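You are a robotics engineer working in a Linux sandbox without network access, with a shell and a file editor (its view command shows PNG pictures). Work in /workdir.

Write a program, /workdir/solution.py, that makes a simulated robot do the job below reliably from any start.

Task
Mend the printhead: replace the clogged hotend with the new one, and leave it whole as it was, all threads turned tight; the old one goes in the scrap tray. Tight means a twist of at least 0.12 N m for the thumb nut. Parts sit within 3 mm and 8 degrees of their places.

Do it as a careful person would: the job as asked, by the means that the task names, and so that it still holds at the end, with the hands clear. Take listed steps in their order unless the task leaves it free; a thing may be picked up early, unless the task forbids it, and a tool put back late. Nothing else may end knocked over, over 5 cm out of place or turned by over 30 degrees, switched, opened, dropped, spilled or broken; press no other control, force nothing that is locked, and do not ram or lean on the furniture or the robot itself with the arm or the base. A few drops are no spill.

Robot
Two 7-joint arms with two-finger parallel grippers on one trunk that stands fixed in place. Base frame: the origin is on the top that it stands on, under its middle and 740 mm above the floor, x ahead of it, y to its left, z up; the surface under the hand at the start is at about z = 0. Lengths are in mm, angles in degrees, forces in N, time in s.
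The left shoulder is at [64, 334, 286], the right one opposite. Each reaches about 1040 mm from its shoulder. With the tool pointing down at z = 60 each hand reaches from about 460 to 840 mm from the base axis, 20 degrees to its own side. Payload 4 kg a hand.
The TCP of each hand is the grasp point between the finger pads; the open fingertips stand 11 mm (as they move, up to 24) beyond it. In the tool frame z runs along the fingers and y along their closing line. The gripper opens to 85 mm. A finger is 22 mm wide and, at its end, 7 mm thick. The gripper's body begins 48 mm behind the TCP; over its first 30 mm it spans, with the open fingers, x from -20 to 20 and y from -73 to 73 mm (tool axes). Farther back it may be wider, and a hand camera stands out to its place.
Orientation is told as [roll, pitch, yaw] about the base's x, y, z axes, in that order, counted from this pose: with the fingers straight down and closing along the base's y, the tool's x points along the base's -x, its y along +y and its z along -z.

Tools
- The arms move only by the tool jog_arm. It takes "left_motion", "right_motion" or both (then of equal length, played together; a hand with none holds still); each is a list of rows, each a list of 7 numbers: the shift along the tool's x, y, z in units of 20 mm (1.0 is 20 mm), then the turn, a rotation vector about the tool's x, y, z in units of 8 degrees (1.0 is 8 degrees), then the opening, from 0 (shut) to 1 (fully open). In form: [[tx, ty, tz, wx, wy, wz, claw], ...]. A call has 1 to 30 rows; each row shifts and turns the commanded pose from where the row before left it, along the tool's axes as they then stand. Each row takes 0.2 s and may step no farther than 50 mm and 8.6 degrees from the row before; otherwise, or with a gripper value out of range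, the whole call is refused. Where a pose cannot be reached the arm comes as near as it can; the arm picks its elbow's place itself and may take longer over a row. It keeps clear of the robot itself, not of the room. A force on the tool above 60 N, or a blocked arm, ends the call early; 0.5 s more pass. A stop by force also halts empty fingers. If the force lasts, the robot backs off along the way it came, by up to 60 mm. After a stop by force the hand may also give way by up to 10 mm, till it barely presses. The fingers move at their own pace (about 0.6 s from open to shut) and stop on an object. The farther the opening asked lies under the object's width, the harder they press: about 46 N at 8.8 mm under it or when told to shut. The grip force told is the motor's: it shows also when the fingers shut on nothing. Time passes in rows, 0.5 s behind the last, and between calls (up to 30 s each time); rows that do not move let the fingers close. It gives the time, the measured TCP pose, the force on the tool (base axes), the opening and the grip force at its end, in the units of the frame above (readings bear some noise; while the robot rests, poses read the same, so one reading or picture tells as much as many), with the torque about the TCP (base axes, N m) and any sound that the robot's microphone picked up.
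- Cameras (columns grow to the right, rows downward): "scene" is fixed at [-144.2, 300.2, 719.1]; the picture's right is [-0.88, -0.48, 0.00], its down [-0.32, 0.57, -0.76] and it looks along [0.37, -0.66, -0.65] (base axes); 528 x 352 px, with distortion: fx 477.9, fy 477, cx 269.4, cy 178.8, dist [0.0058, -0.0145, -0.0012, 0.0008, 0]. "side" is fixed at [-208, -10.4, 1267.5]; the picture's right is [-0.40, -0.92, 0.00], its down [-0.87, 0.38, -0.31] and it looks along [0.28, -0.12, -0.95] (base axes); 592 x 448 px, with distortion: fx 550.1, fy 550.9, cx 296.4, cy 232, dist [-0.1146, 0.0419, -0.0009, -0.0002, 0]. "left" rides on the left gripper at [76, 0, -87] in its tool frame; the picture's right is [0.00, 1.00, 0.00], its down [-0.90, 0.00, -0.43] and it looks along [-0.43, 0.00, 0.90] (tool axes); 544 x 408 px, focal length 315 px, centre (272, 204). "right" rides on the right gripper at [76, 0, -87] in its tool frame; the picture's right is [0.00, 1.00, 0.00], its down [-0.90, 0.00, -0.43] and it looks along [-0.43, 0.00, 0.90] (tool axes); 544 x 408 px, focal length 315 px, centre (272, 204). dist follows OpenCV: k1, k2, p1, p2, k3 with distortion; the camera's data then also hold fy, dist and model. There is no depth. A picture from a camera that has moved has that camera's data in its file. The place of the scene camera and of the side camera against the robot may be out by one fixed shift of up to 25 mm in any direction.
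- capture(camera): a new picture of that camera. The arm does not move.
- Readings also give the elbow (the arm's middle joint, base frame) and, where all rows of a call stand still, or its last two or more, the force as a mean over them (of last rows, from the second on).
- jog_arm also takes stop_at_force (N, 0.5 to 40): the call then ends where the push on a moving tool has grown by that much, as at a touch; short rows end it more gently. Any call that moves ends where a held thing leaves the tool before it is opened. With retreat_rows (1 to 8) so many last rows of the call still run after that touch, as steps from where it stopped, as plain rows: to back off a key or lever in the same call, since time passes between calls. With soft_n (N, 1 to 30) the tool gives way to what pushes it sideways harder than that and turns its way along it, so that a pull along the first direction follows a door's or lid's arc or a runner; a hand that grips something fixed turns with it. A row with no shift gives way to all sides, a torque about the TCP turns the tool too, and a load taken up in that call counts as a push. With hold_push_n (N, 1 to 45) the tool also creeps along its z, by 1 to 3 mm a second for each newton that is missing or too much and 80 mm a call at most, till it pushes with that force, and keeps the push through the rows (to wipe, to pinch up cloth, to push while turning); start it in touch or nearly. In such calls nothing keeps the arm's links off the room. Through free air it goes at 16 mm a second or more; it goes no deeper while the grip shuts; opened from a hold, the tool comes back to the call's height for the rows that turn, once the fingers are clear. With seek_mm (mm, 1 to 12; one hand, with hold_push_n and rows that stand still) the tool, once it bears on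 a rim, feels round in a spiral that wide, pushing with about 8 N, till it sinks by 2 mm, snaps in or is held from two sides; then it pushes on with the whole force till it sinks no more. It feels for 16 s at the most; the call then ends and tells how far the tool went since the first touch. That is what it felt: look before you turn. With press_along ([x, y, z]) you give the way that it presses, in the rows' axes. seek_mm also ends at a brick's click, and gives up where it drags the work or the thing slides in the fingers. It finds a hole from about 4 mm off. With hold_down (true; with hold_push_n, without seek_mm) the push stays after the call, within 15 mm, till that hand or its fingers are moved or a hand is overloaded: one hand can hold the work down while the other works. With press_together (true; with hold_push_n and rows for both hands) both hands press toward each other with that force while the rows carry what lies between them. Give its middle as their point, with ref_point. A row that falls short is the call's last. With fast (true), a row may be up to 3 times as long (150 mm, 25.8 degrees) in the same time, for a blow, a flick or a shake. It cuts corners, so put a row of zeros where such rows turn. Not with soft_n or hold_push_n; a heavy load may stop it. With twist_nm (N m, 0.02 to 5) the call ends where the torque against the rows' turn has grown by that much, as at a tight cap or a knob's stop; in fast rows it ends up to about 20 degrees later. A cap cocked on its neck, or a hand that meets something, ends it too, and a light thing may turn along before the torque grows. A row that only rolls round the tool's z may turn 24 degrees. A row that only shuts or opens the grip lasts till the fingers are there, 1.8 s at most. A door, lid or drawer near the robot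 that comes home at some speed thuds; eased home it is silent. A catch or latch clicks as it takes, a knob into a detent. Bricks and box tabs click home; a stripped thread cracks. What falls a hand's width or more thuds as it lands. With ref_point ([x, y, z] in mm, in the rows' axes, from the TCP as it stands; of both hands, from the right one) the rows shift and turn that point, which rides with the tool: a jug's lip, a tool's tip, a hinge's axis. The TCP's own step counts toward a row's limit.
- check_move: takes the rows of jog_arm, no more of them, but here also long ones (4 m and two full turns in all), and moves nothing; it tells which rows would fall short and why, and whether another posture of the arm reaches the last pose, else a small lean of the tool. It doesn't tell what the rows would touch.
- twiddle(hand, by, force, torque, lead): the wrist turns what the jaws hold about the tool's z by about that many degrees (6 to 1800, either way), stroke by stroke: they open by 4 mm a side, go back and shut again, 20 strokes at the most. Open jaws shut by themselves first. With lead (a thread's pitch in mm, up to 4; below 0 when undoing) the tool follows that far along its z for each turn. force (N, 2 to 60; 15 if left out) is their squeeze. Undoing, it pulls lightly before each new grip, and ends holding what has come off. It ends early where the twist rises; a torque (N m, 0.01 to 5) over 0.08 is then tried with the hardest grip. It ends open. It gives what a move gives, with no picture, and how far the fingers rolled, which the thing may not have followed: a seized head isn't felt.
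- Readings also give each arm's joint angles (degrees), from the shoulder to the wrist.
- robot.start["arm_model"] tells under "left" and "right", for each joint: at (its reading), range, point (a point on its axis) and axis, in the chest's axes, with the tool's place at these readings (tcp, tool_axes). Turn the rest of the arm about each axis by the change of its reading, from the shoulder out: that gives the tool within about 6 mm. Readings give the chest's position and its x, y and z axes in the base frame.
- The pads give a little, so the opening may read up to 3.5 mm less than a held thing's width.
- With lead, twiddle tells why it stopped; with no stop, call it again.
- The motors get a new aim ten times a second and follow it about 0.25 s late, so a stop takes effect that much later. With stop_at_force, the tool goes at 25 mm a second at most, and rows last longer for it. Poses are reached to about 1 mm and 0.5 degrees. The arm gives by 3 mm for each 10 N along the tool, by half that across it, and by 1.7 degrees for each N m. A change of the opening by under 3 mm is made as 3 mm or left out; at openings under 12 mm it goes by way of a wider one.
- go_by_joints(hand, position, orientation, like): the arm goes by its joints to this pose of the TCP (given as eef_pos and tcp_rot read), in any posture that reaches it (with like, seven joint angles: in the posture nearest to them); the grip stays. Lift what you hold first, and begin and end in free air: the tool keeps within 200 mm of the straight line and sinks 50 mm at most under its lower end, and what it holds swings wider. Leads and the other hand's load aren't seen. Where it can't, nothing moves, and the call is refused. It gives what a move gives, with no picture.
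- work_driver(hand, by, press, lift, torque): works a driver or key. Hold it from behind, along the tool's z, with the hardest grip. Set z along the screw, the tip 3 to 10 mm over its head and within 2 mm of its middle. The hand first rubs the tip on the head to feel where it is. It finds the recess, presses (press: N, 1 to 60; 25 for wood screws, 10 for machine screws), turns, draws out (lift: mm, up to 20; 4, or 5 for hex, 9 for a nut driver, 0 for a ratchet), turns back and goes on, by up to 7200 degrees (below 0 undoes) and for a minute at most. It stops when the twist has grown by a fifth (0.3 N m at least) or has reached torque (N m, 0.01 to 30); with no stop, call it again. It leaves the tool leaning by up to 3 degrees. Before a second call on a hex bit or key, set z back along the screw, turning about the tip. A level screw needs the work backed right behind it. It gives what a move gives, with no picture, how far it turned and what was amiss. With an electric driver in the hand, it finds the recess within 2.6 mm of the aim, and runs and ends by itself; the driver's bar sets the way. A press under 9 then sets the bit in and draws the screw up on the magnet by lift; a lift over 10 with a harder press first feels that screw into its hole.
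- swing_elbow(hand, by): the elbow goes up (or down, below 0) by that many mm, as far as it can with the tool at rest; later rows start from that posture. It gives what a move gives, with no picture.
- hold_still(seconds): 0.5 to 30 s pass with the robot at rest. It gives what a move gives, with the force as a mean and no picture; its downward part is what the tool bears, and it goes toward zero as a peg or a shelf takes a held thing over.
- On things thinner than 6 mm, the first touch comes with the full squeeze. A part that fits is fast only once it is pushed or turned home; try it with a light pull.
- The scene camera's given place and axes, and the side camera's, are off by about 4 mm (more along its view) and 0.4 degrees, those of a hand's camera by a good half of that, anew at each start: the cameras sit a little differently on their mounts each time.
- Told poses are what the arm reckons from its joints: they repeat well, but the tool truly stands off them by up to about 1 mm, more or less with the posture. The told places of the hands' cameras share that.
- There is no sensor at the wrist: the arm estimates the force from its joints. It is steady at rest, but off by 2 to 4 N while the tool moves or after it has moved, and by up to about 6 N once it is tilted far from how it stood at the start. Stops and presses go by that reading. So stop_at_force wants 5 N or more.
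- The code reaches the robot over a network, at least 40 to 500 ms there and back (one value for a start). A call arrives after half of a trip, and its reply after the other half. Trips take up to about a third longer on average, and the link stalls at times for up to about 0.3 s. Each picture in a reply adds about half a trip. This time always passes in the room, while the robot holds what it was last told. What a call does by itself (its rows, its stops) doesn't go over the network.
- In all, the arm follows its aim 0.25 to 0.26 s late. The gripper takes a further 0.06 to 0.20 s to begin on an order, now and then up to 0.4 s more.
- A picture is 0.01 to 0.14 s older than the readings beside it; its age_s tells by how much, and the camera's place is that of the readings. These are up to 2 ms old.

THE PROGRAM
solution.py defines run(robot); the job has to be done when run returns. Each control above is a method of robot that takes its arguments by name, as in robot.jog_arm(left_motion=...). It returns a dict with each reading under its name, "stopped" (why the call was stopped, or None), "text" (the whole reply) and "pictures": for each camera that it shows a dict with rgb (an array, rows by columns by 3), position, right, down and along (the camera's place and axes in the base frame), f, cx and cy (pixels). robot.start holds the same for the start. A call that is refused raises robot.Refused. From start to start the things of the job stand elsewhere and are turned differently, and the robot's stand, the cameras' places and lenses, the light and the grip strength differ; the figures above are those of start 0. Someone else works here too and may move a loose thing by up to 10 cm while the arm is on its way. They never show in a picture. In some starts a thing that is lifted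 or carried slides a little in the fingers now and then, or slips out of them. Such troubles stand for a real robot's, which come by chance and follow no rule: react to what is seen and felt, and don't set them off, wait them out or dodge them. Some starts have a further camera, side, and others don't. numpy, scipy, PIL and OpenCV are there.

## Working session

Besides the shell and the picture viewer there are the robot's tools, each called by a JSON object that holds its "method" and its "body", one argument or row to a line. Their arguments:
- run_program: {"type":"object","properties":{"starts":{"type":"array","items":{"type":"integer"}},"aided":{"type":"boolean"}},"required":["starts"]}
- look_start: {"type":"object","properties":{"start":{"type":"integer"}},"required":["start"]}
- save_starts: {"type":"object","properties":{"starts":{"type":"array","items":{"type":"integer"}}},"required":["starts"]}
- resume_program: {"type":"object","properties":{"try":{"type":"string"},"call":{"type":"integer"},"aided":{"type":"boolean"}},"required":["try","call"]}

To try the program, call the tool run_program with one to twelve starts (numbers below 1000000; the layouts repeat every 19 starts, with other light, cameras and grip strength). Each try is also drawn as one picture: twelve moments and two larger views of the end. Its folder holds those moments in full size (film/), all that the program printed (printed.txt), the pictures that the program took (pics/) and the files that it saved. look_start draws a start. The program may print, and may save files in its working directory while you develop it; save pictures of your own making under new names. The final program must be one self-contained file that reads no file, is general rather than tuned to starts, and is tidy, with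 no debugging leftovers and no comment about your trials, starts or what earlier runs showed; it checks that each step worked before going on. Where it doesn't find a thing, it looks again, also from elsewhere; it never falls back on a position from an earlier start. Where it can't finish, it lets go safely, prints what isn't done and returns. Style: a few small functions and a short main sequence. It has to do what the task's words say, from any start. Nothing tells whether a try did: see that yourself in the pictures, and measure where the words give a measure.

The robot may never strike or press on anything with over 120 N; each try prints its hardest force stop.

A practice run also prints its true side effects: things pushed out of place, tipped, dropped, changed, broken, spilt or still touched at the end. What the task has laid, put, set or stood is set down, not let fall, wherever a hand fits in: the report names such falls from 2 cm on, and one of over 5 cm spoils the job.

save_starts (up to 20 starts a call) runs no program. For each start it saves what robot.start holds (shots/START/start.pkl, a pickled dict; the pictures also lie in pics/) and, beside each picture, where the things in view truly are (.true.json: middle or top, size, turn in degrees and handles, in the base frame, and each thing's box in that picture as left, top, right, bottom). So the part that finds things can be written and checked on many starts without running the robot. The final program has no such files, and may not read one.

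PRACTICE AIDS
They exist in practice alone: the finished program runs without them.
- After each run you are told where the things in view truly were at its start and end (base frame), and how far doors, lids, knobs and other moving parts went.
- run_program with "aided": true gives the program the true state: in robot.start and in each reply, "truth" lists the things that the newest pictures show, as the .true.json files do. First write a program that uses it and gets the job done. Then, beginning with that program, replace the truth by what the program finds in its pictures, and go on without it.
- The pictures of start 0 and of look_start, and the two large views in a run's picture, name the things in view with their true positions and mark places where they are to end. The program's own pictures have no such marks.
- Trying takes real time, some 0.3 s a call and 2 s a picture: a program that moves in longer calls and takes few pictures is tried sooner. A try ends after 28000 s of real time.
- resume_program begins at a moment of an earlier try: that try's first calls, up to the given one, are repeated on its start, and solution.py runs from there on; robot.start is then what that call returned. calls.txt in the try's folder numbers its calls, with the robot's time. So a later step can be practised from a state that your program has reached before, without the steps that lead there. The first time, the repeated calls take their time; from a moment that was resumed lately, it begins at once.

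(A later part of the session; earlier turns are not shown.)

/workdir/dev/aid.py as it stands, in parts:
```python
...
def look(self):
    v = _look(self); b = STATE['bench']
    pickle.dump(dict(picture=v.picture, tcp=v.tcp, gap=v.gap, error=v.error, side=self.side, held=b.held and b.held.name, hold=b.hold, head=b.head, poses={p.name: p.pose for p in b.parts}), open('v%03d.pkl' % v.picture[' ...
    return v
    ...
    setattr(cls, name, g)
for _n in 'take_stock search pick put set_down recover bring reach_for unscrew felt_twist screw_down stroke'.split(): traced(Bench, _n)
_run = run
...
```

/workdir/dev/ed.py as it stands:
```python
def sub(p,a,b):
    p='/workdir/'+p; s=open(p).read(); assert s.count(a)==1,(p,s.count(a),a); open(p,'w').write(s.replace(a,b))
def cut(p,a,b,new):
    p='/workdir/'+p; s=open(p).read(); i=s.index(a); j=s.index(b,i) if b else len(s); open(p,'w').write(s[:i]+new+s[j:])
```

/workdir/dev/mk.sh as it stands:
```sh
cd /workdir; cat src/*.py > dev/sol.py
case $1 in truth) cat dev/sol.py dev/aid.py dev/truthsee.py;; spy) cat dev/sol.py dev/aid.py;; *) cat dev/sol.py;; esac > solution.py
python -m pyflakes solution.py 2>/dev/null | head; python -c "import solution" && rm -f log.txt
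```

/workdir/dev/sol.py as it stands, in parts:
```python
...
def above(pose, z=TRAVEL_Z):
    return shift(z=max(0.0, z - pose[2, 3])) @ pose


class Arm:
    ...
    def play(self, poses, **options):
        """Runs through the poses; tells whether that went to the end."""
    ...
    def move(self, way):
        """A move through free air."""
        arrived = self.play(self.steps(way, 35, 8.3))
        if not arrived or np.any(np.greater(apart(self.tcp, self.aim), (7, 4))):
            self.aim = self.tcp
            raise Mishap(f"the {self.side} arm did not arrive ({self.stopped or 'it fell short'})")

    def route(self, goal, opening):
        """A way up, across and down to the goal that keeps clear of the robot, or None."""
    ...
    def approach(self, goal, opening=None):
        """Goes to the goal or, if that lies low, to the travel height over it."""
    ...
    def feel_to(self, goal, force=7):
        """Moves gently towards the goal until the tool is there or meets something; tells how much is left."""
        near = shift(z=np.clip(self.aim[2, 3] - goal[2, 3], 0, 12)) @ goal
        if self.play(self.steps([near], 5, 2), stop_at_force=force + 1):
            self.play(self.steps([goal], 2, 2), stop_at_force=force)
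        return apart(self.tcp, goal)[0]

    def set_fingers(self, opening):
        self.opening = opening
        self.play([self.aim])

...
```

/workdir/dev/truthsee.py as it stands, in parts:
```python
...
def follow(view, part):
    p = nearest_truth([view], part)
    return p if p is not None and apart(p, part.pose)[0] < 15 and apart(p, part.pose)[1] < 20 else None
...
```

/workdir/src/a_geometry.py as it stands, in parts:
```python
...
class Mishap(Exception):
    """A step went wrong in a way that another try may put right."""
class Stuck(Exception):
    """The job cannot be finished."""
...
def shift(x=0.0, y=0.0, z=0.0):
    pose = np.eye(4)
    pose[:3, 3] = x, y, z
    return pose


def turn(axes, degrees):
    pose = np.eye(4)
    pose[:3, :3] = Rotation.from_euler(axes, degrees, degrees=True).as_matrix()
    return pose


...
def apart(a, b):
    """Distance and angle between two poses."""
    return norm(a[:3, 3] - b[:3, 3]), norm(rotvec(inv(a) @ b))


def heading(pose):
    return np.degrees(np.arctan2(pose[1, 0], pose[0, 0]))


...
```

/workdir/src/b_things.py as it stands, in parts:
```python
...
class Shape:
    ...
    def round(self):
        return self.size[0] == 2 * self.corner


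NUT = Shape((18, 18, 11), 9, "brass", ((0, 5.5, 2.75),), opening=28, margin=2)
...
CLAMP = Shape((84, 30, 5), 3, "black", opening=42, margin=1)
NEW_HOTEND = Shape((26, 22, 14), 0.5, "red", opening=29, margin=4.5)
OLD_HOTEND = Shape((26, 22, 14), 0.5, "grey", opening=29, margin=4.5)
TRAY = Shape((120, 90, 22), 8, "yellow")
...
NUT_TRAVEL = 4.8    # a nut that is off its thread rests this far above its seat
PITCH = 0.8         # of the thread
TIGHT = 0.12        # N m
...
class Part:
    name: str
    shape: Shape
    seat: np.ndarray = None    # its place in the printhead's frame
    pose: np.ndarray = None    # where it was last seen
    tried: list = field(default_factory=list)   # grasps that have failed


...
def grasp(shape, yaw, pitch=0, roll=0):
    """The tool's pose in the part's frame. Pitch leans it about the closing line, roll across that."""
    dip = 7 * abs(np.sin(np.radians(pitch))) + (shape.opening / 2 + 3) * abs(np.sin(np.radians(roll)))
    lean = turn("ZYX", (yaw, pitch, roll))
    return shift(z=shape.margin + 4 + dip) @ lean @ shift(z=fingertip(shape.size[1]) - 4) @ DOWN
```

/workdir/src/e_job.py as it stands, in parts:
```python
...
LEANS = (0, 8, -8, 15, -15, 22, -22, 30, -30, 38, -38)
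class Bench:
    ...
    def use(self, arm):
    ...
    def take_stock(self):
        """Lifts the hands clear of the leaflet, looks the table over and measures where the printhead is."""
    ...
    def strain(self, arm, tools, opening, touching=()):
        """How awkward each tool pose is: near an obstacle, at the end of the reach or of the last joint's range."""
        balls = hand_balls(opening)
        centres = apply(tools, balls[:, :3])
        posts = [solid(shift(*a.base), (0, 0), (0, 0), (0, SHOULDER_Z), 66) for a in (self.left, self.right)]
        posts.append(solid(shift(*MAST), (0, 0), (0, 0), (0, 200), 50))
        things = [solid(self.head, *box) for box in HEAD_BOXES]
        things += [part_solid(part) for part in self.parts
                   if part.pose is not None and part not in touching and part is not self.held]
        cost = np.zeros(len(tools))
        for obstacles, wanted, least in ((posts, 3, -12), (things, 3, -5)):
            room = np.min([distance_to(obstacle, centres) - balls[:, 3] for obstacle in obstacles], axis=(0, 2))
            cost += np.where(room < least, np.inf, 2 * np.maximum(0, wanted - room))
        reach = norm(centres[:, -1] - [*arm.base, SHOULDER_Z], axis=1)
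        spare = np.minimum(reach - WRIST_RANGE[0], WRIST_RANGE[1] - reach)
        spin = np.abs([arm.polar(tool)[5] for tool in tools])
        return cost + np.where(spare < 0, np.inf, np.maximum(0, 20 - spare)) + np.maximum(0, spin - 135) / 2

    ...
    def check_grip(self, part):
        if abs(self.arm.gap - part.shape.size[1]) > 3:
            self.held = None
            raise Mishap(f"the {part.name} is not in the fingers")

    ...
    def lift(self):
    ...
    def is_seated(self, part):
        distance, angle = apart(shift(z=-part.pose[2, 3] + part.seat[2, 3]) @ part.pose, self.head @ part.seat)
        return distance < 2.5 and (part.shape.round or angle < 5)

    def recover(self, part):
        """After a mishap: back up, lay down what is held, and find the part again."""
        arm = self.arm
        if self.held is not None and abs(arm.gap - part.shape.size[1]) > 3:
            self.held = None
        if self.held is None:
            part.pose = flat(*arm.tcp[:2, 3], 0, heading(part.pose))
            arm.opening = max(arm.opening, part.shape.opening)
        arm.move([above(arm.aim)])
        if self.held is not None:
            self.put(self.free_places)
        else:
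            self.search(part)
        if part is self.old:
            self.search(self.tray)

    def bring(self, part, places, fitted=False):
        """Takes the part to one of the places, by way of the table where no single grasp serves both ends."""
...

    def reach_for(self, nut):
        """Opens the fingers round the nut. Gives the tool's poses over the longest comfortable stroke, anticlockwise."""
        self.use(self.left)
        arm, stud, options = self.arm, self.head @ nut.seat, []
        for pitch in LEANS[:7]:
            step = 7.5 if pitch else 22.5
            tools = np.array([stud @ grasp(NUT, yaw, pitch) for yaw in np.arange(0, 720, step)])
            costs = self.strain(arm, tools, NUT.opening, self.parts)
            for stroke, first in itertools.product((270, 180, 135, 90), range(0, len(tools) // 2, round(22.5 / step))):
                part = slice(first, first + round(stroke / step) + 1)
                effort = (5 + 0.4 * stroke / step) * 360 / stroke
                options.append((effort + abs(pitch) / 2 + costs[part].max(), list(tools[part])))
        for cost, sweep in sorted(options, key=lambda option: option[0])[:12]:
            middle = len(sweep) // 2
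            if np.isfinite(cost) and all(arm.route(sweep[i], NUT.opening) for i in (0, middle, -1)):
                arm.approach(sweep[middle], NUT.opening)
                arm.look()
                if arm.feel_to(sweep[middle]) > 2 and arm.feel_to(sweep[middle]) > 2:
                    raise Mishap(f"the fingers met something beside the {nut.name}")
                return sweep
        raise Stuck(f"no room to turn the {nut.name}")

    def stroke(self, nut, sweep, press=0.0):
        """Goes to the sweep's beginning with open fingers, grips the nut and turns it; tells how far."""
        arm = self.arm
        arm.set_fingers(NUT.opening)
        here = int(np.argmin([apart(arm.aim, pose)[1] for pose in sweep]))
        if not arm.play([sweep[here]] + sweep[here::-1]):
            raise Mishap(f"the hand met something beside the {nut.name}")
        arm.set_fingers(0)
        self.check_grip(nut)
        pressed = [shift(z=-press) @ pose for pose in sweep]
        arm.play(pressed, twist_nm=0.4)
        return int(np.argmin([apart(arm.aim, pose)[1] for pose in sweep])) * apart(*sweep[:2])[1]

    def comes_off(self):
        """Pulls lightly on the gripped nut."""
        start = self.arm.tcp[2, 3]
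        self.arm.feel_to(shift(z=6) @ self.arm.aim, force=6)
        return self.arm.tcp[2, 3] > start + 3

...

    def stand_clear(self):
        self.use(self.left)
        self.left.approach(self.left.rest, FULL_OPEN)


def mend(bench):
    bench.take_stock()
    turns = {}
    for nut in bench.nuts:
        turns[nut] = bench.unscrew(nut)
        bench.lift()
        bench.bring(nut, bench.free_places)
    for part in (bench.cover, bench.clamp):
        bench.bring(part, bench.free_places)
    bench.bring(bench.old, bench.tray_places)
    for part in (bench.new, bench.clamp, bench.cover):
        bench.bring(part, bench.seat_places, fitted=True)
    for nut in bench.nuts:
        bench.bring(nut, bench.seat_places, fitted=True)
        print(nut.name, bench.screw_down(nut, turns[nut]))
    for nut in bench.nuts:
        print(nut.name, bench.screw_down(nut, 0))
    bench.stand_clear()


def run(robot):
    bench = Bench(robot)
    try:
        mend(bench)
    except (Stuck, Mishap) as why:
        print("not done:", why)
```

```bash
cd /workdir && grep -h -i -A1 "twiddle\|roll" runs/004_start0/printed.txt | cut -c1-420 | head -24; echo ----; cut -c1-260 runs/008_start0/printed.txt | head -70
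```

```text
{'stopped': None, 'time_s': 143.0, 'fingers rolled': -711.0, 'strokes': 6} [('thumb nut', [170.0, -66.0, 74.0], -100.0, 0), ('thumb nut', [170.0, -134.0, 72.0], -90.0, 0)]
left tw -> [169.6 -65.9  97.2] [  0.3  -0.2 -55. ] gap 26.5 gf 0.1 F [-1.1 -0.9 -0.5] T [0.11, -0.4, 0.06] q [ 101.3   33.9   38.5  111.7  -29.4   44.4 -171. ] stop None t 209.5
{'stopped': None, 'time_s': 209.5, 'fingers rolled': -720.0, 'strokes': 5} [('thumb nut', [170.0, -66.0, 76.0], -100.0, 0), ('thumb nut', [170.0, -134.0, 72.0], -90.0, 0)]
left tw -> [169.8 -65.9  99. ] [  0.3   0.  -55.1] gap 26.5 gf 0.1 F [-1.4  0.7  0.4] T [-0.09, -0.32, -0.03] q [ 101.2   33.8   38.4  111.3  -28.9   44.9 -171.3] stop None t 276.3
{'stopped': None, 'time_s': 276.3, 'fingers rolled': -720.0, 'strokes': 5} [('thumb nut', [170.0, -66.0, 77.0], -101.0, 0), ('thumb nut', [170.0, -134.0, 72.0], -90.0, 0)]
left tw -> [170.4 -66.6 104.3] [  0.1   0.2 -55. ] gap 17.3 gf 46.2 F [-1.4  0.3 -0.8] T [0.01, -0.44, 0.17] q [ 104.8   35.    44.4  110.8  -32.7   47.8 -167.6] stop it has come off its thread and is still held t 295.0
{'stopped': 'it has come off its thread and is still held', 'time_s': 295.0, 'fingers rolled': -180.0, 'strokes': 2} [('thumb nut', [170.0, -66.0, 82.0], 79.0, 1), ('thumb nut', [170.0, -134.0, 72.0], -90.0, 0)]
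left go [170.4 -66.6 134.3] -> [170.  -66.1 134.7] [  0.1   0.2 -55. ] gap 17.3 gf 45.9 F [ 0.4 -0.3  0.5] T [0.13, -0.08, 0.14] q [ 110.5   34.    53.4  109.1  -33.5   54.2 -166.2] stop None t 296.8
--
{'stopped': None, 'time_s': 379.1, 'fingers rolled': -691.0, 'strokes': 6} [('thumb nut', [271.0, 100.0, 6.0], -90.0, 0), ('thumb nut', [170.0, -134.0, 74.0], -120.0, 0)]
left tw -> [ 169.6 -133.6   96.7] [  0.2  -0.7 -65.2] gap 26.5 gf 0.1 F [-0.8  1.  -0.6] T [-0.14, -0.24, -0.03] q [  99.9   39.7   36.3   99.2  -29.2   50.2 -165.8] stop None t 446.0
{'stopped': None, 'time_s': 446.0, 'fingers rolled': -730.0, 'strokes': 5} [('thumb nut', [271.0, 100.0, 6.0], -90.0, 0), ('thumb nut', [170.0, -134.0, 76.0], -110.0, 0)]
left tw -> [ 169.6 -133.6   99. ] [  0.6   0.1 -65.3] gap 26.5 gf 0.1 F [-1.3  0.4  0.2] T [-0.13, -0.35, 0.25] q [ 101.    40.4   38.    98.2  -29.6   52.1 -165.6] stop None t 512.8
{'stopped': None, 'time_s': 512.8, 'fingers rolled': -720.0, 'strokes': 5} [('thumb nut', [271.0, 100.0, 6.0], -90.0, 0), ('thumb nut', [170.0, -134.0, 77.0], -111.0, 0)]
left tw -> [ 170.1 -133.6  103.8] [  0.4   0.2 -65.4] gap 17.3 gf 45.7 F [-0.9  0.3 -1.3] T [-0.27, -0.2, 0.16] q [ 102.2   40.6   40.6   97.8  -31.2   53.7 -164. ] stop it has come off its thread and is still held t 531.8
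{'stopped': 'it has come off its thread and is still held', 'time_s': 531.8, 'fingers rolled': -180.0, 'strokes': 2} [('thumb nut', [271.0, 100.0, 6.0], -90.0, 0), ('thumb nut', [171.0, -134.0, 83.0], 69.0, 1)]
left go [ 170.1 -133.6  133.8] -> [ 170.3 -133.6  134.6] [  0.4   0.2 -65.4] gap 17.3 gf 46.4 F [-1.9 -1.  -1.6] T [0.11, -0.46, 0.08] q [ 103.3   38.    42.3   96.   -28.8   57.8 -165.8] stop None t 533.6
----
left grip 16 -> [170.2 -65.6  98.2] [  -0.2    0.  -135.2] gap 17.3 gf 16.9 F [ 0.3  0.4 -1.6] T [-0.17, -0.06, -0.04] q [107.4  37.2  49.1 111.5 -37.4  48.8 -82.8] stop None t 249.7
left roll 240 -> [170.  -65.6  98.1] [ -0.2   0.3 -15.3] gap 17.3 gf 17.8 F [-2.5  3.5 -0.2] T [-0.08, -0.05, 0.01] q [ 32.3  53.9 -71.6 108.9  58.   64.1  67.7] stop None t 253.6
     [('thumb nut', [170.0, -66.0, 77.0], 150.0, 0)] {}
left grip 27 -> [170.1 -65.6  98.2] [ -0.1   0.3 -15.8] gap 26.7 gf 0.0 F [0.9 1.4 0.3] T [-0.22, -0.08, 0.02] q [ 32.4  53.8 -71.5 108.8  57.9  64.1  68.3] stop None t 255.8
left grip 16 -> [169.7 -66.   97.9] [   0.    -0.3 -135.2] gap 17.3 gf 17.4 F [ 2.  -0.1 -0.7] T [-0.07, 0.21, -0.01] q [114.3  42.9  62.2 112.  -47.4  55.4 -73.2] stop None t 261.1
left roll 240 -> [170.3 -65.8  97.5] [  0.    0.2 -15.3] gap 17.3 gf 16.5 F [ 0.4  3.3 -2.3] T [0.14, 0.0, 0.14] q [ 32.8  53.1 -70.2 108.8  57.2  63.2  68.4] stop None t 265.0
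     [('thumb nut', [170.0, -66.0, 76.0], -90.0, 0)] {}
left grip 27 -> [170.1 -66.7  97.9] [ -0.2   0.  -15.3] gap 26.7 gf 0.0 F [ 0.9  0.9 -1.7] T [-0.1, -0.1, 0.07] q [ 32.8  52.8 -70.2 108.9  57.2  62.9  68.3] stop None t 266.3
left grip 16 -> [169.3 -66.3  97.5] [  -0.2   -0.1 -135.1] gap 17.3 gf 17.5 F [ 0.   0.  -0.7] T [-0.09, -0.17, -0.11] q [113.3  42.   60.  111.8 -45.7  54.3 -75. ] stop None t 271.6
left roll 240 -> [170.4 -65.8  97.1] [  0.   -0.1 -15.4] gap 17.3 gf 17.9 F [-1.3  4.9 -1.5] T [-0.24, -0.15, 0.14] q [ 33.3  52.1 -69.  109.   56.6  62.1  68.9] stop None t 275.5
     [('thumb nut', [170.0, -66.0, 76.0], 31.0, 0)] {}
left grip 27 -> [169.8 -66.4  97.4] [ -0.1  -0.1 -15.1] gap 26.7 gf 0.1 F [ 0.2  1.9 -2. ] T [-0.31, -0.12, 0.1] q [ 33.4  51.9 -68.8 109.   56.4  61.9  68.7] stop None t 276.9
left grip 16 -> [169.3 -66.6  96.9] [  -0.3   -0.3 -135.3] gap 17.3 gf 17.4 F [-1.8 -0.9 -0.8] T [-0.1, -0.21, 0.14] q [114.4  43.6  62.8 111.8 -48.   56.2 -72.6] stop None t 282.4
left roll 240 -> [170.8 -66.   96.4] [ -0.1  -0.1 -15.4] gap 17.6 gf 17.6 F [-3.3  4.2 -1.4] T [-0.28, -0.53, 0.05] q [ 32.   55.7 -73.6 109.   60.2  66.1  65.9] stop None t 286.2
     [('thumb nut', [170.0, -66.0, 75.0], 151.0, 0)] {}
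left grip 27 -> [170.  -66.5  97. ] [ -0.1  -0.1 -15.4] gap 26.7 gf 0.1 F [-0.6  0.6 -1.5] T [-0.12, -0.29, 0.08] q [ 32.1  55.6 -73.5 109.   60.   66.   66. ] stop None t 287.5
left grip 16 -> [169.7 -66.2  96. ] [   0.1   -0.3 -135.1] gap 17.3 gf 17.8 F [ 0.4 -0.1 -0.5] T [0.08, 0.0, 0.06] q [114.5  43.3  62.6 112.3 -48.2  55.4 -72.7] stop None t 293.0
left roll 240 -> [170.3 -65.8  96. ] [  0.    0.1 -15.2] gap 17.6 gf 17.6 F [0.3 2.6 1.2] T [0.07, -0.06, 0.11] q [ 33.2  52.6 -69.4 108.9  56.9  62.5  68.5] stop None t 296.9
     [('thumb nut', [170.0, -66.0, 75.0], -89.0, 0)] {}
left grip 27 -> [169.4 -66.8  96. ] [  0.   0. -15.] gap 26.7 gf 0.1 F [ 0.9 -0.4  1.5] T [0.08, 0.02, 0.12] q [ 33.4  52.5 -69.2 108.8  56.8  62.4  68.3] stop None t 298.2
left grip 16 -> [169.2 -66.7  95.9] [  -0.1   -0.3 -135.4] gap 17.6 gf 17.5 F [-2.8 -0.3 -1.7] T [-0.31, -0.2, 0.07] q [114.3  43.3  62.2 112.  -47.9  55.4 -72.6] stop None t 303.5
left roll 240 -> [170.6 -66.   95.5] [ -0.1  -0.1 -15.5] gap 17.6 gf 17.4 F [0.6 2.2 0.6] T [0.22, -0.21, 0.1] q [ 33.   52.9 -69.8 109.2  57.5  62.6  68.3] stop None t 307.4
     [('thumb nut', [170.0, -66.0, 74.0], 31.0, 0)] {}
left grip 27 -> [169.6 -66.7  95.5] [ -0.1   0.  -15. ] gap 26.7 gf 0.0 F [-0.1 -0.4 -1. ] T [0.1, -0.29, 0.17] q [ 33.2  52.8 -69.6 109.   57.3  62.5  67.9] stop None t 308.7
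left grip 16 -> [169.7 -66.4  94.9] [  -0.2   -0.2 -135.2] gap 17.6 gf 17.4 F [-0.2  0.7 -1. ] T [-0.21, -0.25, 0.1] q [114.1  43.3  61.9 112.  -47.7  55.3 -73. ] stop None t 314.8
left roll 240 -> [170.7 -66.   95.4] [ -0.1   0.1 -15.5] gap 17.6 gf 17.2 F [-2.8  5.1 -4.1] T [-0.22, -0.34, 0.02] q [ 32.9  53.  -69.8 109.   57.4  62.7  68.5] stop None t 318.7
     [('thumb nut', [170.0, -66.0, 73.0], 151.0, 0)] {}
left grip 27 -> [170.7 -65.9  94.3] [ -0.1   0.1 -15.4] gap 26.7 gf 0.2 F [-0.6  2.   0.1] T [-0.41, -0.26, 0.09] q [ 33.   53.  -69.6 109.1  57.4  62.5  68.4] stop None t 321.6
left grip 16 -> [169.7 -66.1  94.9] [  -0.1   -0.3 -135.2] gap 17.3 gf 17.4 F [ 1.3  1.  -0.1] T [-0.12, 0.09, 0.03] q [114.   43.2  61.8 112.1 -47.8  55.1 -72.9] stop None t 326.9
left roll 240 -> [170.2 -65.8  94.5] [ -0.2   0.1 -15.3] gap 17.3 gf 17.2 F [0.4 2.6 1. ] T [-0.02, -0.29, -0.02] q [ 32.5  54.3 -71.3 109.2  58.8  63.9  67. ] stop None t 330.9
     [('thumb nut', [170.0, -66.0, 73.0], -89.0, 0)] {}
left grip 27 -> [169.8 -66.2  95.3] [ -0.1   0.  -15.4] gap 26.7 gf 0.1 F [-0.1  0.6 -0.1] T [-0.08, -0.14, -0.01] q [ 32.7  54.1 -71.2 109.1  58.6  63.9  67.2] stop None t 332.3
left grip 16 -> [169.6 -66.5  93.8] [  -0.3   -0.3 -135.2] gap 17.3 gf 17.1 F [-0.9  1.2  0.9] T [-0.23, -0.22, 0.11] q [112.1  41.6  58.1 111.8 -45.3  53.3 -75.4] stop None t 338.0
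left roll 240 -> [170.6 -66.   94.1] [ -0.1   0.  -15.3] gap 17.6 gf 18.6 F [-0.3  4.1 -1.4] T [-0.18, -0.21, 0.02] q [ 33.8  51.4 -67.3 109.1  55.8  60.7  69.6] stop None t 341.9
     [('thumb nut', [170.0, -66.0, 72.0], 37.0, 0)] {}
left grip 27 -> [169.8 -66.6  94.3] [ -0.1   0.  -15.4] gap 26.7 gf 0.1 F [ 0.1 -0.8 -0.4] T [0.06, -0.16, 0.01] q [ 34.   51.3 -67.2 109.1  55.7  60.6  69.6] stop None t 343.3
left grip 16 -> [170.  -66.1  93.7] [   0.    -0.4 -135.3] gap 17.6 gf 17.2 F [ 2.2  1.  -1.7] T [-0.3, 0.08, 0.0] q [113.7  43.   61.2 112.2 -47.7  54.6 -72.9] stop None t 348.9
left roll 240 -> [170.2 -65.6  94.7] [ -0.2  -0.1 -15.3] gap 17.6 gf 16.3 F [-0.2  2.2  1.9] T [-0.23, -0.18, 0.05] q [ 33.7  51.4 -67.6 109.4  56.1  60.6  69.2] stop None t 352.8
     [('thumb nut', [170.0, -66.0, 72.0], 32.0, 0)] {}
left grip 27 -> [170.2 -66.1  93.4] [  0.2   0.2 -15.3] gap 26.7 gf 0.1 F [ 0.7  0.7 -0.2] T [-0.18, -0.04, 0.04] q [ 33.9  51.7 -67.4 108.9  55.7  61.   69.6] stop None t 354.1
left grip 16 -> [169.7 -66.2  93.8] [   0.    -0.4 -135.1] gap 17.6 gf 17.2 F [-1.1 -1.1 -0.2] T [0.06, -0.21, 0.11] q [113.7  43.   61.1 112.3 -47.7  54.5 -73.2] stop None t 359.6
left roll 240 -> [170.4 -65.6  94.9] [ -0.2   0.  -15.3] gap 17.6 gf 17.4 F [-1.8  2.3  0.3] T [-0.21, -0.49, 0.18] q [ 33.5  51.6 -67.9 109.2  56.1  60.9  69.3] stop None t 363.6
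     [('thumb nut', [170.0, -66.0, 72.0], 27.0, 0)] {}
left grip 27 -> [169.1 -66.3  93.8] [ -0.2   0.  -15.3] gap 26.7 gf 0.1 F [-1.3  2.  -2. ] T [-0.37, -0.46, 0.12] q [ 33.7  51.7 -67.7 109.3  56.2  60.8  69.1] stop None t 364.9
left grip 8 -> [169.2 -66.6  93.7] [  -0.3   -0.1 -135.3] gap 17.6 gf 39.6 F [-1.8  1.3  0.2] T [-0.19, -0.3, 0.12] q [113.4  42.9  60.6 111.8 -46.9  54.6 -73.8] stop None t 370.4
left roll 1 -> [169.1 -66.7  93.6] [  -0.3   -0.2 -135.7] gap 17.3 gf 39.6 F [-3.3 -0.3 -0.6] T [-0.17, -0.24, 0.23] q [113.3  42.8  60.4 111.9 -46.9  54.5 -73.3] stop None t 371.5
     [('thumb nut', [170.0, -66.0, 72.0], 30.0, 0)] {}
left roll 1 -> [169.2 -66.5  93.6] [  -0.1   -0.5 -137. ] gap 17.6 gf 39.7 F [-3.  -0.7 -0.9] T [-0.04, -0.1, 0.18] q [113.   42.4  59.9 112.2 -46.9  53.9 -71.9] stop None t 372.6
     [('thumb nut', [170.0, -66.0, 72.0], 30.0, 0)] {}
left roll 1 -> [169.1 -66.5  93.6] [   0.    -0.2 -137.8] gap 17.6 gf 39.7 F [-3.1 -0.3 -1.6] T [-0.2, -0.09, 0.18] q [113.2  42.4  59.8 112.1 -46.6  53.8 -71.6] stop None t 373.6
     [('thumb nut', [170.0, -66.0, 72.0], 29.0, 0)] {}
left roll 1 -> [169.1 -66.5  93.6] [  -0.1   -0.3 -138.8] gap 17.6 gf 39.9 F [-2.9 -1.2 -0.9] T [-0.03, -0.06, 0.16] q [112.9  42.3  59.5 112.  -46.4  53.8 -70.8] stop None t 374.8
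     [('thumb nut', [170.0, -66.0, 72.0], 28.0, 0)] {}
left roll 1 -> [169.2 -66.5  93.6] [  -0.3   -0.4 -139.6] gap 17.6 gf 39.5 F [-2.8 -0.3 -1.7] T [-0.17, -0.03, 0.17] q [112.6  42.2  59.2 111.9 -46.3  53.9 -70. ] stop None t 375.9
     [('thumb nut', [170.0, -66.0, 72.0], 27.0, 0)] {}
left roll 1 -> [169.3 -66.4  93.5] [  -0.2   -0.4 -140.8] gap 17.6 gf 40.2 F [-3.  -0.3 -1.3] T [-0.2, -0.05, 0.22] q [112.5  42.   59.  112.  -46.1  53.5 -69. ] stop None t 377.0
     [('thumb nut', [170.0, -66.0, 72.0], 27.0, 0)] {}
left roll 4 -> [169.8 -66.2  93.3] [  -0.3   -0.3 -144.7] gap 17.6 gf 40.0 F [ 0.2  1.8 -1.1] T [-0.23, -0.05, 0.27] q [111.9  41.6  57.9 111.9 -45.2  53.1 -65.9] stop None t 378.1
     [('thumb nut', [170.0, -66.0, 72.0], 27.0, 0)] {}
left roll 4 -> [169.5 -66.4  93.3] [  -0.2   -0.3 -148.6] gap 18.1 gf 40.8 F [-0.5  1.1 -0.2] T [-0.22, -0.22, 0.26] q [111.5  41.1  56.8 111.9 -44.4  52.5 -62.8] stop None t 379.2
     [('thumb nut', [170.0, -66.0, 72.0], 27.0, 0)] {}
left roll 4 -> [169.8 -66.1  93.3] [   0.    -0.3 -152.9] gap 18.1 gf 41.2 F [-1.1 -0.3 -0.9] T [0.07, -0.27, 0.2] q [110.9  40.4  55.7 112.1 -43.6  51.5 -59.2] stop None t 380.3
     [('thumb nut', [170.0, -66.0, 72.0], 27.0, 0)] {}
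left roll 30 -> [169.6 -66.1  92.9] [ -0.3  -0.1 177.2] gap 18.1 gf 40.7 F [ 0.5  0.2 -0.5] T [-0.16, -0.21, 0.3] q [ 98.3  33.7  34.5 111.3 -27.2  43.4 -45.2] stop None t 381.7
     [('thumb nut', [170.0, -66.0, 72.0], 27.0, 0)] {}
left roll 30 -> [169.8 -65.9  93. ] [  0.1  -0.3 146.7] gap 18.1 gf 41.5 F [-0.1  1.1 -1.7] T [-0.28, -0.14, 0.18] q [ 82.7  30.8  12.  110.9 -10.   39.5 -31.3] stop None t 383.0
     [('thumb nut', [170.0, -66.0, 72.0], 27.0, 0)] {}
left roll 30 -> [170.  -66.2  93.4] [  0.1  -0.2 116.8] gap 18.1 gf 41.4 F [ 0.4  1.  -0.5] T [-0.24, -0.13, 0.25] q [ 70.7  30.9  -4.8 110.3   3.7  39.1 -14.5] stop None t 384.4
     [('thumb nut', [170.0, -66.0, 72.0], 27.0, 0)] {}
left roll 30 -> [169.9 -66.6  93.4] [ 0.2  0.  86.8] gap 18.1 gf 41.4 F [-1.6  1.  -0.8] T [-0.28, -0.42, 0.16] q [ 63.4  31.8 -15.2 110.1  12.2  39.7   7.4] stop None t 385.7
```

```bash
cd /workdir && for s in 0 2; do awk '/> screw_down/{f=1} f{print}' runs/013_start$s/log.txt | grep -A4 "twist_nm" | grep -v "^--" | sed 's/ q \[.*\]//' | awk '/twist_nm/{a=$NF; t=$1} /< stroke/{n=$6" "$7" "$8} /jog l 1  /&&a!=""{print t, a, $NF, a-$NF, n; a=""}' | tail -12; echo; done; awk '/> screw_down/{f=1} f{print}' runs/013_start2/log.txt | grep -B22 "felt_twist 0.3075" | sed 's/ q \[.*\]//'| cut -c1-150
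```

```text
757.1 0.05 -0.02 0.07 nut[170, -66, 74]/82/0
767.9 -0.03 -0.07 0.04 nut[170, -66, 74]/-98/0
778.8 0.05 0.05 0 nut[170, -66, 73]/82/0
788.0 -0.05 -0.07 0.02 nut[170, -66, 73]/-98/0
798.8 -0.03 -0.02 -0.01 nut[170, -66, 72]/82/0
808.0 -0.1 -0.05 -0.05 nut[170, -66, 72]/-98/0
843.4 0.07 0.06 0.01 nut[170, -66, 71]/34/0
853.0 0.04 0.03 0.01 nut[170, -66, 71]/-147/0
888.7 0.06 0.06 0 nut[170, -66, 71]/-13/0
898.0 0.21 0.1 0.11 nut[170, -66, 70]/172/0
935.8 one -0.04 0.04 nut[170, -66, 70]/61/0
945.4 0.26 0.0 0.26 nut[170, -66, 70]/57/0

681.0 0.0 0.0 0 nut[170, -66, 74]/-98/0
689.6 0.0 0.1 -0.1 nut[170, -66, 73]/82/0
698.2 -0.01 0.02 -0.03 nut[170, -66, 73]/-98/0
706.8 -0.04 -0.1 0.06 nut[170, -66, 72]/82/0
716.6 0.04 0.04 0 nut[170, -66, 72]/-98/0
748.8 -0.09 -0.11 0.02 nut[170, -66, 71]/34/0
758.1 -0.21 -0.19 -0.02 nut[170, -66, 71]/-146/0
790.3 -0.07 -0.05 -0.02 nut[170, -66, 71]/-12/0
799.2 0.07 0.08 -0.01 nut[170, -66, 70]/174/0
831.9 one -0.13 0.13 nut[170, -66, 70]/115/0
839.9 one 0.03 -0.03 nut[170, -66, 70]/108/0
849.3 0.15 0.02 0.13 nut[170, -66, 70]/101/0

 850.5      jog l 1  [170.0, -65.8, 92.6] [0.1, 0.0, -22.4] g 27.5 0.0 F [0.2, -0.1, 0.8] T 0.02  
 853.8      jog l 10  [169.9, -66.0, 92.7] [0.1, 0.2, 157.6] g 27.5 0.0 F [1.1, 0.2, -0.3] T -0.02  
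 854.7      jog l 1  [169.8, -66.2, 92.8] [0.1, 0.3, 157.6] g 27.5 0.2 F [0.8, 0.2, -0.3] T -0.01  
 855.6      jog l 1  [170.0, -65.6, 93.3] [0.1, 0.2, 151.9] g 27.5 0.1 F [0.1, 0.4, 0.0] T -0.11  
 856.5      jog l 1  [169.9, -65.9, 92.8] [0.0, 0.3, 145.5] g 27.5 0.1 F [0.5, 0.0, 0.1] T -0.14  
 857.5      jog l 1  [170.4, -66.4, 93.0] [0.0, 0.2, 139.6] g 27.5 0.1 F [0.7, 0.4, -0.4] T -0.21  
 858.4      jog l 1  [170.4, -65.3, 92.8] [0.0, 0.3, 133.8] g 27.5 0.0 F [0.5, 0.2, 0.2] T -0.17  
 859.3      jog l 1  [170.4, -65.8, 92.7] [0.0, 0.3, 127.8] g 27.5 0.0 F [-0.3, 0.7, -0.1] T -0.11  
 860.2      jog l 1  [170.2, -65.8, 93.3] [0.0, 0.3, 121.7] g 27.5 0.0 F [-1.2, 0.5, -1.2] T -0.1  
 861.2      jog l 1  [169.9, -65.5, 92.7] [0.0, 0.2, 115.8] g 27.5 0.1 F [-0.3, 0.7, 0.0] T -0.14  
 862.2      jog l 1  [170.3, -66.2, 92.8] [0.0, 0.2, 109.7] g 27.5 0.1 F [-0.8, 0.8, 0.0] T -0.1  
 863.1      jog l 1  [170.5, -65.9, 92.5] [0.0, 0.2, 109.8] g 27.5 0.1 F [-1.0, 0.7, 0.1] T -0.1  
 865.0      jog l 4  [169.8, -65.2, 93.0] [0.0, 0.3, 158.1] g 27.5 0.1 F [1.4, 0.5, -0.7] T 0.04  
 866.3      jog l 1  [169.7, -65.7, 93.0] [0.0, 0.3, 157.9] g 18.0 43.1 F [0.9, -0.7, -0.8] T 0.02  
 867.3      jog l 1  [169.8, -65.7, 93.0] [0.0, 0.3, 151.8] g 17.5 42.7 F [0.3, 0.1, 0.4] T 0.0  
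 868.2      jog l 1  [170.0, -65.8, 93.0] [0.0, 0.3, 146.0] g 17.2 42.9 F [0.5, -0.8, 0.2] T 0.23  
 869.1      jog l 1  [170.1, -65.9, 93.0] [0.0, 0.3, 140.2] g 17.5 42.6 F [-0.3, 0.9, -0.3] T 0.26  
 870.0      jog l 1  [170.2, -66.2, 92.7] [-0.1, 0.4, 134.2] g 18.0 42.4 F [-0.1, -0.1, 0.3] T 0.14  
 871.0      jog l 1  [169.9, -66.0, 92.7] [-0.2, 0.4, 127.9] g 18.0 42.9 F [0.7, 0.3, 0.5] T 0.15  
 871.9      jog l 1  [170.0, -66.2, 92.6] [-0.3, 0.4, 121.8] g 17.5 42.6 F [-0.5, 0.3, 0.4] T 0.04  
 872.9      jog l 1  [170.0, -66.1, 92.6] [-0.2, 0.0, 116.0] g 17.2 42.8 F [-0.3, 0.3, 0.2] T 0.22  
 873.8      jog l 1  [169.9, -66.1, 92.6] [-0.2, 0.0, 110.4] g 17.5 42.2 F [0.1, -0.2, 0.6] T 0.34  
 873.8 < felt_twist 0.3075 | nut[170, -66, 70]/100/0 nut[121, 55, 6]/83/0
```

```bash
cd /workdir && for s in 0 2; do awk '/> screw_down/{f=1} f{print}' runs/013_start$s/log.txt | grep -A3 "twist_nm.*stopped" | sed 's/ q \[[^]]*\]//' | cut -c1-250; done;  awk '/> screw_down/{f=1} f{print}' runs/013_start0/log.txt | grep -B21 "felt_twist 0.113" | sed 's/ q \[.*\]//'| cut -c1-150 | awk '{print $(NF-8), $(NF-7), $NF}' | tr '\n' ';'; grep -c "twist_nm.*stopped" runs/013_start*/log.txt
```

```text
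 935.8      jog l 9 {'twist_nm': 0.4} [169.9, -65.8, 92.9] [-0.1, 0.0, 36.6] g 18.1 45.9 F [-0.8, -0.2, -0.5] T -0.06 stopped in row 7 (left hand): the torque grew by the amount asked; the commanded pose is now the measured one 
 935.8 < stroke 112.50000000000011 | nut[170, -66, 70]/61/0 nut[297, 76, 6]/83/0
 935.8 > stroke left thumb nut  {'press': 0.5}
 937.1      jog l 1  [169.9, -65.8, 92.9] [-0.2, 0.0, 36.7] g 27.5 0.0 F [-0.3, -0.3, -0.6] T -0.04  
 831.9      jog l 9 {'twist_nm': 0.4} [170.2, -66.0, 92.8] [0.1, 0.1, 20.7] g 18.0 43.4 F [-0.4, -0.2, 0.3] T -0.24 stopped in row 9 (left hand): the torque grew by the amount asked; the commanded pose is now the measured one 
 831.9 < stroke 135.0000000000001 | nut[170, -66, 70]/115/0 nut[121, 55, 6]/83/0
 831.9 > stroke left thumb nut  {'press': 0.5}
 833.1      jog l 1  [170.1, -65.9, 92.8] [-0.3, -0.2, 20.9] g 27.5 0.0 F [-0.4, 0.2, -0.6] T -0.13  
--
 839.9      jog l 9 {'twist_nm': 0.4} [170.4, -65.3, 92.1] [-0.3, -0.4, 51.8] g 18.0 42.8 F [-0.7, -1.0, -0.2] T 0.04 stopped in row 7 (left hand): the torque grew by the amount asked; the commanded pose is now the measured one 
 839.9 < stroke 112.50000000000011 | nut[170, -66, 70]/108/0 nut[121, 55, 6]/83/0
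 839.9 > stroke left thumb nut  {'press': 0.5}
 841.0      jog l 1  [170.4, -65.3, 92.0] [-0.3, -0.4, 51.9] g 27.5 0.0 F [0.0, -0.1, 0.0] T 0.03  
g 28.4 0.16;g 28.4 0.16;g 28.4 0.17;g 28.4 0.14;g 28.4 0.23;g 28.4 0.15;g 28.4 0.15;g 28.4 0.14;g 28.4 0.13;g 28.4 0.12;g 28.4 0.12;g 28.4 0.01;g 17.6 0.05;g 18.1 0.24;g 18.1 0.28;g 17.6 0.17;g 17.6 0.23;g 17.6 0.44;g 18.1 0.36;g 18.1 0.25;g 17.6 0.17;felt_twist 0.11375000000000002 6]/83/0;runs/013_start0/log.txt:1
runs/013_start17/log.txt:4
runs/013_start2/log.txt:2
runs/013_start4/log.txt:0
```

```bash
cd /workdir && for s in 0 2 4 17; do echo == $s; grep "pic " runs/013_start$s/log.txt | grep -o "\(new\|tray\)\[[^ ]* [^ ]* [^ ]*" | sort | uniq -c | sort -rn | head -6; done; tail -3 runs/013_start0/calls.txt; cat dev/fake.py dev/ed.py
```

```text
== 0
     50 tray[190, -302, 11]/-68/0
     46 new[158, -101, 43]/-90/0
     23 new[70, -163, 7]/-57/0
     16 tray[190, -301, 11]/-68/0
      3 new[158, -100, 43]/-90/0
      1 new[158, -100, 103]/-90/0
== 2
     65 tray[243, -329, 11]/-98/0
     34 new[158, -101, 43]/-90/0
     23 new[133, -262, 7]/-17/0
     11 new[158, -100, 43]/-90/0
      1 new[157, -100, 103]/-90/1
== 4
     65 new[241, -589, 7]/-69/0
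     45 tray[298, -430, 11]/4/0
== 17
     11 tray[216, -538, 11]/-105/0
     11 new[3, -434, 7]/171/0
972 1756.6 s jog_arm
973 1758.2 s jog_arm
974 1766.5 s jog_arm
"""Kinematic stand-in: catches Python errors before a long run."""
import sys, os, json, glob, pickle, time; os.chdir('/workdir/v'); sys.path.insert(0,'/workdir')
import solution as S, numpy as np
from solution import *
lay=int(sys.argv[1]); s0=pickle.load(open(f'/workdir/shots/{lay}/start.pkl','rb'))
T={}
for f in glob.glob(f'/workdir/shots/{lay}/pics/*.true.json'):
    for t in json.load(open(f))['things']: T[t['name']]=t
class Fake:
    class Refused(Exception): pass
    start=s0; t=0; n=0
    def __init__(s):
        s.p={h:shift(*s0[h+'_eef_pos'])@turn('y',180) for h in ('left','right')}; s.gap={'left':85,'right':85}
        c=T['fan cover']['centre']; H=shift(c[0],c[1]); tp=lambda sh:true_poses([T[NAMES[sh]]],sh)[0][0]
        s.o=[[NUT,H@shift(0,34,67)],[NUT,H@shift(0,-34,67)],[COVER,H@flat(0,0,55,90)],[CLAMP,H@flat(0,0,50,90)],[OLD_HOTEND,H@shift(z=36)],[NEW_HOTEND,tp(NEW_HOTEND)],[TRAY,tp(TRAY) if 'scrap tray' in T else flat(230,-290,0,-90)]]; s.held=None
    def truth(s):
        out=[]
        for sh,p in s.o:
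            hot=sh in (NEW_HOTEND,OLD_HOTEND); q=p@shift(-12*hot)
            out.append(dict(name=NAMES[sh],centre=list(q[:3,3]),foot_top_z=[q[2,3],0],yaw=heading(p)-90*hot,tilt=0))
        return out
    def reply(s):
        o=dict(stopped=None,time_s=s.t,truth=s.truth(),text='every row is in reach')
        for h in s.p: o.update({h+'_eef_pos':list(s.p[h][:3,3].round(1)),h+'_tcp_rot':list(Rotation.from_matrix((s.p[h]@turn('y',180))[:3,:3]).as_euler('xyz',degrees=True).round(2)),h+'_finger_gap':s.gap[h],h+'_grip_force':0,h+'_force':[0,0,0],h+'_ft_torque':[0,0,.2*(s.held is not None)],h+'_joint angles':[0]*7})
        return o
    def jog_arm(s,**k):
        h='left' if 'left_motion' in k else 'right'; s.t+=.9; stop=None
        for r in k[h+'_motion']:
            assert norm(r[:3])*20<=50 and (norm(r[3:6])*8<=8.6 or (norm(r[:5])==0 and abs(r[5])*8<=24)),r
            M=shift(*np.array(r[:3])*20); M[:3,:3]=Rotation.from_rotvec(np.array(r[3:6])*8,degrees=True).as_matrix(); s.t+=.2
            if s.held and s.held[0][0] is NUT and 'stop_at_force' in k and (s.p[h]@M)[2,3]>s.p[h][2,3] and s.held[0][1][2,3]>60 and s.n%9<7 and k['stop_at_force']<8: s.n+=1; stop='force'; break
            s.p[h]=s.p[h]@M
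            if r[6]==0 and not s.held:
                o=min(s.o,key=lambda o:norm((o[1]@shift(z=o[0].margin)-s.p[h]@shift(z=22))[:3,3])); s.held=(o,inv(s.p[h])@o[1]); s.gap[h]=o[0].size[1]
            elif r[6]>0: s.held=None; s.gap[h]=r[6]*85
            if s.held: s.held[0][1]=s.p[h]@s.held[1]
        return dict(s.reply(),stopped=stop)
    def check_move(s,**k):
        r=np.array(list(k.values())[0]); s.t+=.4
        if len(r)>30 or norm(r[:,3:6],axis=1).sum()*8>720: raise s.Refused('long')
        return s.reply()
    def go_by_joints(s,hand,position,orientation,like): s.p[hand]=shift(*position)@turn('xyz',orientation)@turn('y',180); return s.reply()
    def capture(s,camera):
        c=s.p[camera]@CAMERA; rgb=np.zeros((408,544,3),np.uint8); rgb[:]=200,160,100
        return dict(truth=s.truth(),pictures={camera:dict(rgb=rgb,position=c[:3,3],right=c[:3,0],down=c[:3,1],along=c[:3,2],f=314.6,cx=272,cy=204)})
t=time.time(); f=Fake(); S.run(f); print('sim',f.t,'cpu',time.time()-t)
def sub(p,a,b):
    p='/workdir/'+p; s=open(p).read(); assert s.count(a)==1,(p,s.count(a),a); open(p,'w').write(s.replace(a,b))
def cut(p,a,b,new):
    p='/workdir/'+p; s=open(p).read(); i=s.index(a); j=s.index(b,i) if b else len(s); open(p,'w').write(s[:i]+new+s[j:])
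```

```bash
cd /workdir && cat > dev/p1.py <<'EOF'
from ed import *
sub('src/b_things.py','dip = 7 * abs(','dip = 10 * abs(')
sub('src/b_things.py','"red", opening=29, margin=4.5','"red", opening=29, margin=5.5')
sub('src/b_things.py','"grey", opening=29, margin=4.5','"grey", opening=29, margin=5.5')
sub('src/e_job.py','np.maximum(0, 20 - spare))','2 * np.maximum(0, 25 - spare))')
sub('src/e_job.py','''                if self.held is None:
                    both =''','''                if self.held is None and part.shape is NUT and self.is_seated(part):
                    self.unscrew(part)
                elif self.held is None:
                    both =''')
cut('src/e_job.py','    def reach_for(','    def stand_clear','''    def reach_for(self, nut):
        """Opens the fingers round the nut. Gives the tool's poses over the longest comfortable stroke, anticlockwise."""
        self.use(self.left)
        arm, stud, options = self.arm, self.head @ nut.seat, []
        for pitch in LEANS[:7]:
            step = 7.5 if pitch else 22.5
            tools = np.array([stud @ grasp(NUT, yaw, pitch) for yaw in np.arange(0, 720, step)])
            costs = self.strain(arm, tools, NUT.opening, self.parts)
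            for stroke, first in itertools.product((270, 180, 135, 90, 67.5, 45), range(len(tools) // 2)):
                span = slice(first, first + round(stroke / step) + 1)
                effort = (5 + 0.4 * stroke / step) * 360 / stroke
                options.append((effort + abs(pitch) / 2 + costs[span].max(), list(tools[span])))
        reachable = {}
        for cost, sweep in sorted(options, key=lambda option: option[0])[:150]:
            middle = sweep[len(sweep) // 2]
            for pose in (middle, sweep[0], sweep[-1]):
                key = pose.round(2).tobytes()
                if key not in reachable:
                    reachable[key] = np.isfinite(cost) and arm.route(pose, NUT.opening) is not None
                if not reachable[key]:
                    break
            else:
                arm.approach(middle, NUT.opening)
                if follow(arm.look(), nut) is None:
                    raise Mishap(f"the {nut.name} is not on its stud")
                if arm.feel_to(middle) > 2 and arm.feel_to(middle) > 2:
                    raise Mishap(f"the fingers met something beside the {nut.name}")
                return sweep
        raise Stuck(f"no room to turn the {nut.name}")

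    def grip_anew(self, nut, sweep):
        """Goes back to the sweep's beginning with open fingers and grips the nut there."""
        arm = self.arm
        arm.set_fingers(NUT.opening)
        here = nearest(sweep, arm.aim)
        if not arm.play([sweep[here]] + sweep[here::-1] + sweep[:1]):
            raise Mishap(f"the hand met something beside the {nut.name}")
        arm.set_fingers(0)
        self.check_grip(nut)

    def stroke(self, nut, sweep, limit):
        """Turns the gripped nut along the sweep; tells how far."""
        self.arm.play(sweep, twist_nm=limit)
        self.check_grip(nut)
        return max(15.0, nearest(sweep, self.arm.aim) * apart(*sweep[:2])[1])

    def comes_up(self, by):
        """Pulls lightly on the gripped nut."""
        start = self.arm.tcp[2, 3]
        self.arm.feel_to(shift(z=by) @ self.arm.aim, force=6)
        return self.arm.tcp[2, 3] > start + 3.5

    def unscrew(self, nut):
        """Turns the nut off its thread and lifts it from the stud."""
        sweep, turned = self.reach_for(nut), 0.0
        while turned < 12 * 360:
            risen = [shift(z=min(NUT_TRAVEL, PITCH * turned / 360)) @ pose for pose in sweep]
            self.grip_anew(nut, risen)
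            if self.comes_up(by=12):
                nut.pose = self.head @ nut.seat @ shift(z=NUT_TRAVEL)
                self.held, self.hold = nut, inv(nut.pose) @ risen[0]
                return self.lift()
            turned += self.stroke(nut, risen, limit=0.8)
        raise Stuck(f"the {nut.name} does not come off")

    def start_thread(self, nut, sweep):
        """Turns the nut until it no longer comes up."""
        for _ in range(6):
            self.grip_anew(nut, sweep)
            nut.turned = self.stroke(nut, [shift(z=-1) @ pose for pose in sweep], limit=0.4)
            self.grip_anew(nut, sweep)
            if not self.comes_up(by=7):
                return
            nut.turned = 0.0
            self.arm.feel_to(sweep[0])
        raise Mishap(f"the {nut.name} does not catch its thread")

    def felt_twist(self, nut, sweep):
        """Creeps on until the twist rises. What the reading then drops by as the fingers open is what the nut bore."""
        arm, axis = self.arm, self.head @ nut.seat
        self.grip_anew(nut, sweep)
        slack = arm.twist
        for _ in range(11):
            arm.play([axis @ turn("z", -4) @ inv(axis) @ arm.aim])
            if arm.twist - slack > 1.5 * TIGHT:
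                borne = arm.twist
                arm.set_fingers(NUT.opening)
                return borne - arm.twist
        return 0.0

    def run_down(self, nut, tighten):
        """Turns the nut to just short of its seat or, to tighten it, on until it bears the twist that is asked for."""
        sweep = self.reach_for(nut)[::-1]
        if not nut.turned:
            self.start_thread(nut, sweep)
        pressed = [shift(z=-0.5) @ pose for pose in sweep]
        goal = 360 * (NUT_TRAVEL / PITCH - (0 if tighten else 0.5))
        for _ in range(12):
            while nut.turned < goal:
                self.grip_anew(nut, sweep)
                nut.turned += self.stroke(nut, pressed, limit=0.4)
            if not tighten or self.felt_twist(nut, sweep) >= TIGHT:
                self.arm.set_fingers(NUT.opening)
                self.arm.move([above(self.arm.aim)])
                nut.pose = self.head @ nut.seat
                return
            goal = nut.turned + 120
        raise Stuck(f"the {nut.name} does not get tight")

    def screw_down(self, nut, tighten):
        for attempt in range(5):
            try:
                if attempt:
                    self.recover(nut)
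                if not self.is_seated(nut):
                    nut.turned = 0.0
                    self.bring(nut, self.seat_places, fitted=True)
                return self.run_down(nut, tighten)
            except Mishap as why:
                print(f"trying again: {why}")
        raise Stuck(f"the {nut.name} could not be screwed down")

''')
cut('src/e_job.py','def mend(','def run(','''def mend(bench):
    first, second = bench.nuts
    bench.take_stock()
    for part in (first, second, bench.cover, bench.clamp):
        bench.bring(part, bench.free_places)
    bench.bring(bench.old, bench.tray_places)
    for part in (bench.new, bench.clamp, bench.cover, first, second):
        bench.bring(part, bench.seat_places, fitted=True)
    bench.screw_down(first, tighten=False)
    for nut in (second, first, second):
        bench.screw_down(nut, tighten=True)
    bench.stand_clear()


''')
sub('src/b_things.py','''    tried: list''','''    turned: float = 0.0        # how far a nut has been turned down its thread
    tried: list''')
sub('src/a_geometry.py','def heading(','''def nearest(poses, pose):
    """The index of the pose that is turned most like this one."""
    return int(np.argmin([apart(pose, other)[1] for other in poses]))


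def heading(''')
sub('dev/aid.py','felt_twist screw_down stroke','felt_twist screw_down run_down start_thread stroke')
sub('dev/fake.py',"k['stop_at_force']<8: s.n+=1","k['stop_at_force']<8 or s.held and s.held[0][0] is NUT and k.get('stop_at_force')==7 and abs(r[2]*20+3.5)<.2: s.n+=1")
sub('dev/fake.py',".2*(s.held is not None)",".2*(s.held is not None)*(s.t%3>1)")
EOF
cd dev && python p1.py && cd .. && sh dev/mk.sh truth && for l in 0 4; do python dev/fake.py $l | tail -5; done; grep -c chk v/log.txt
```

```text
sim 757.6000000000093 cpu 2.3751749992370605
sim 993.5000000000229 cpu 3.2105045318603516
0
```

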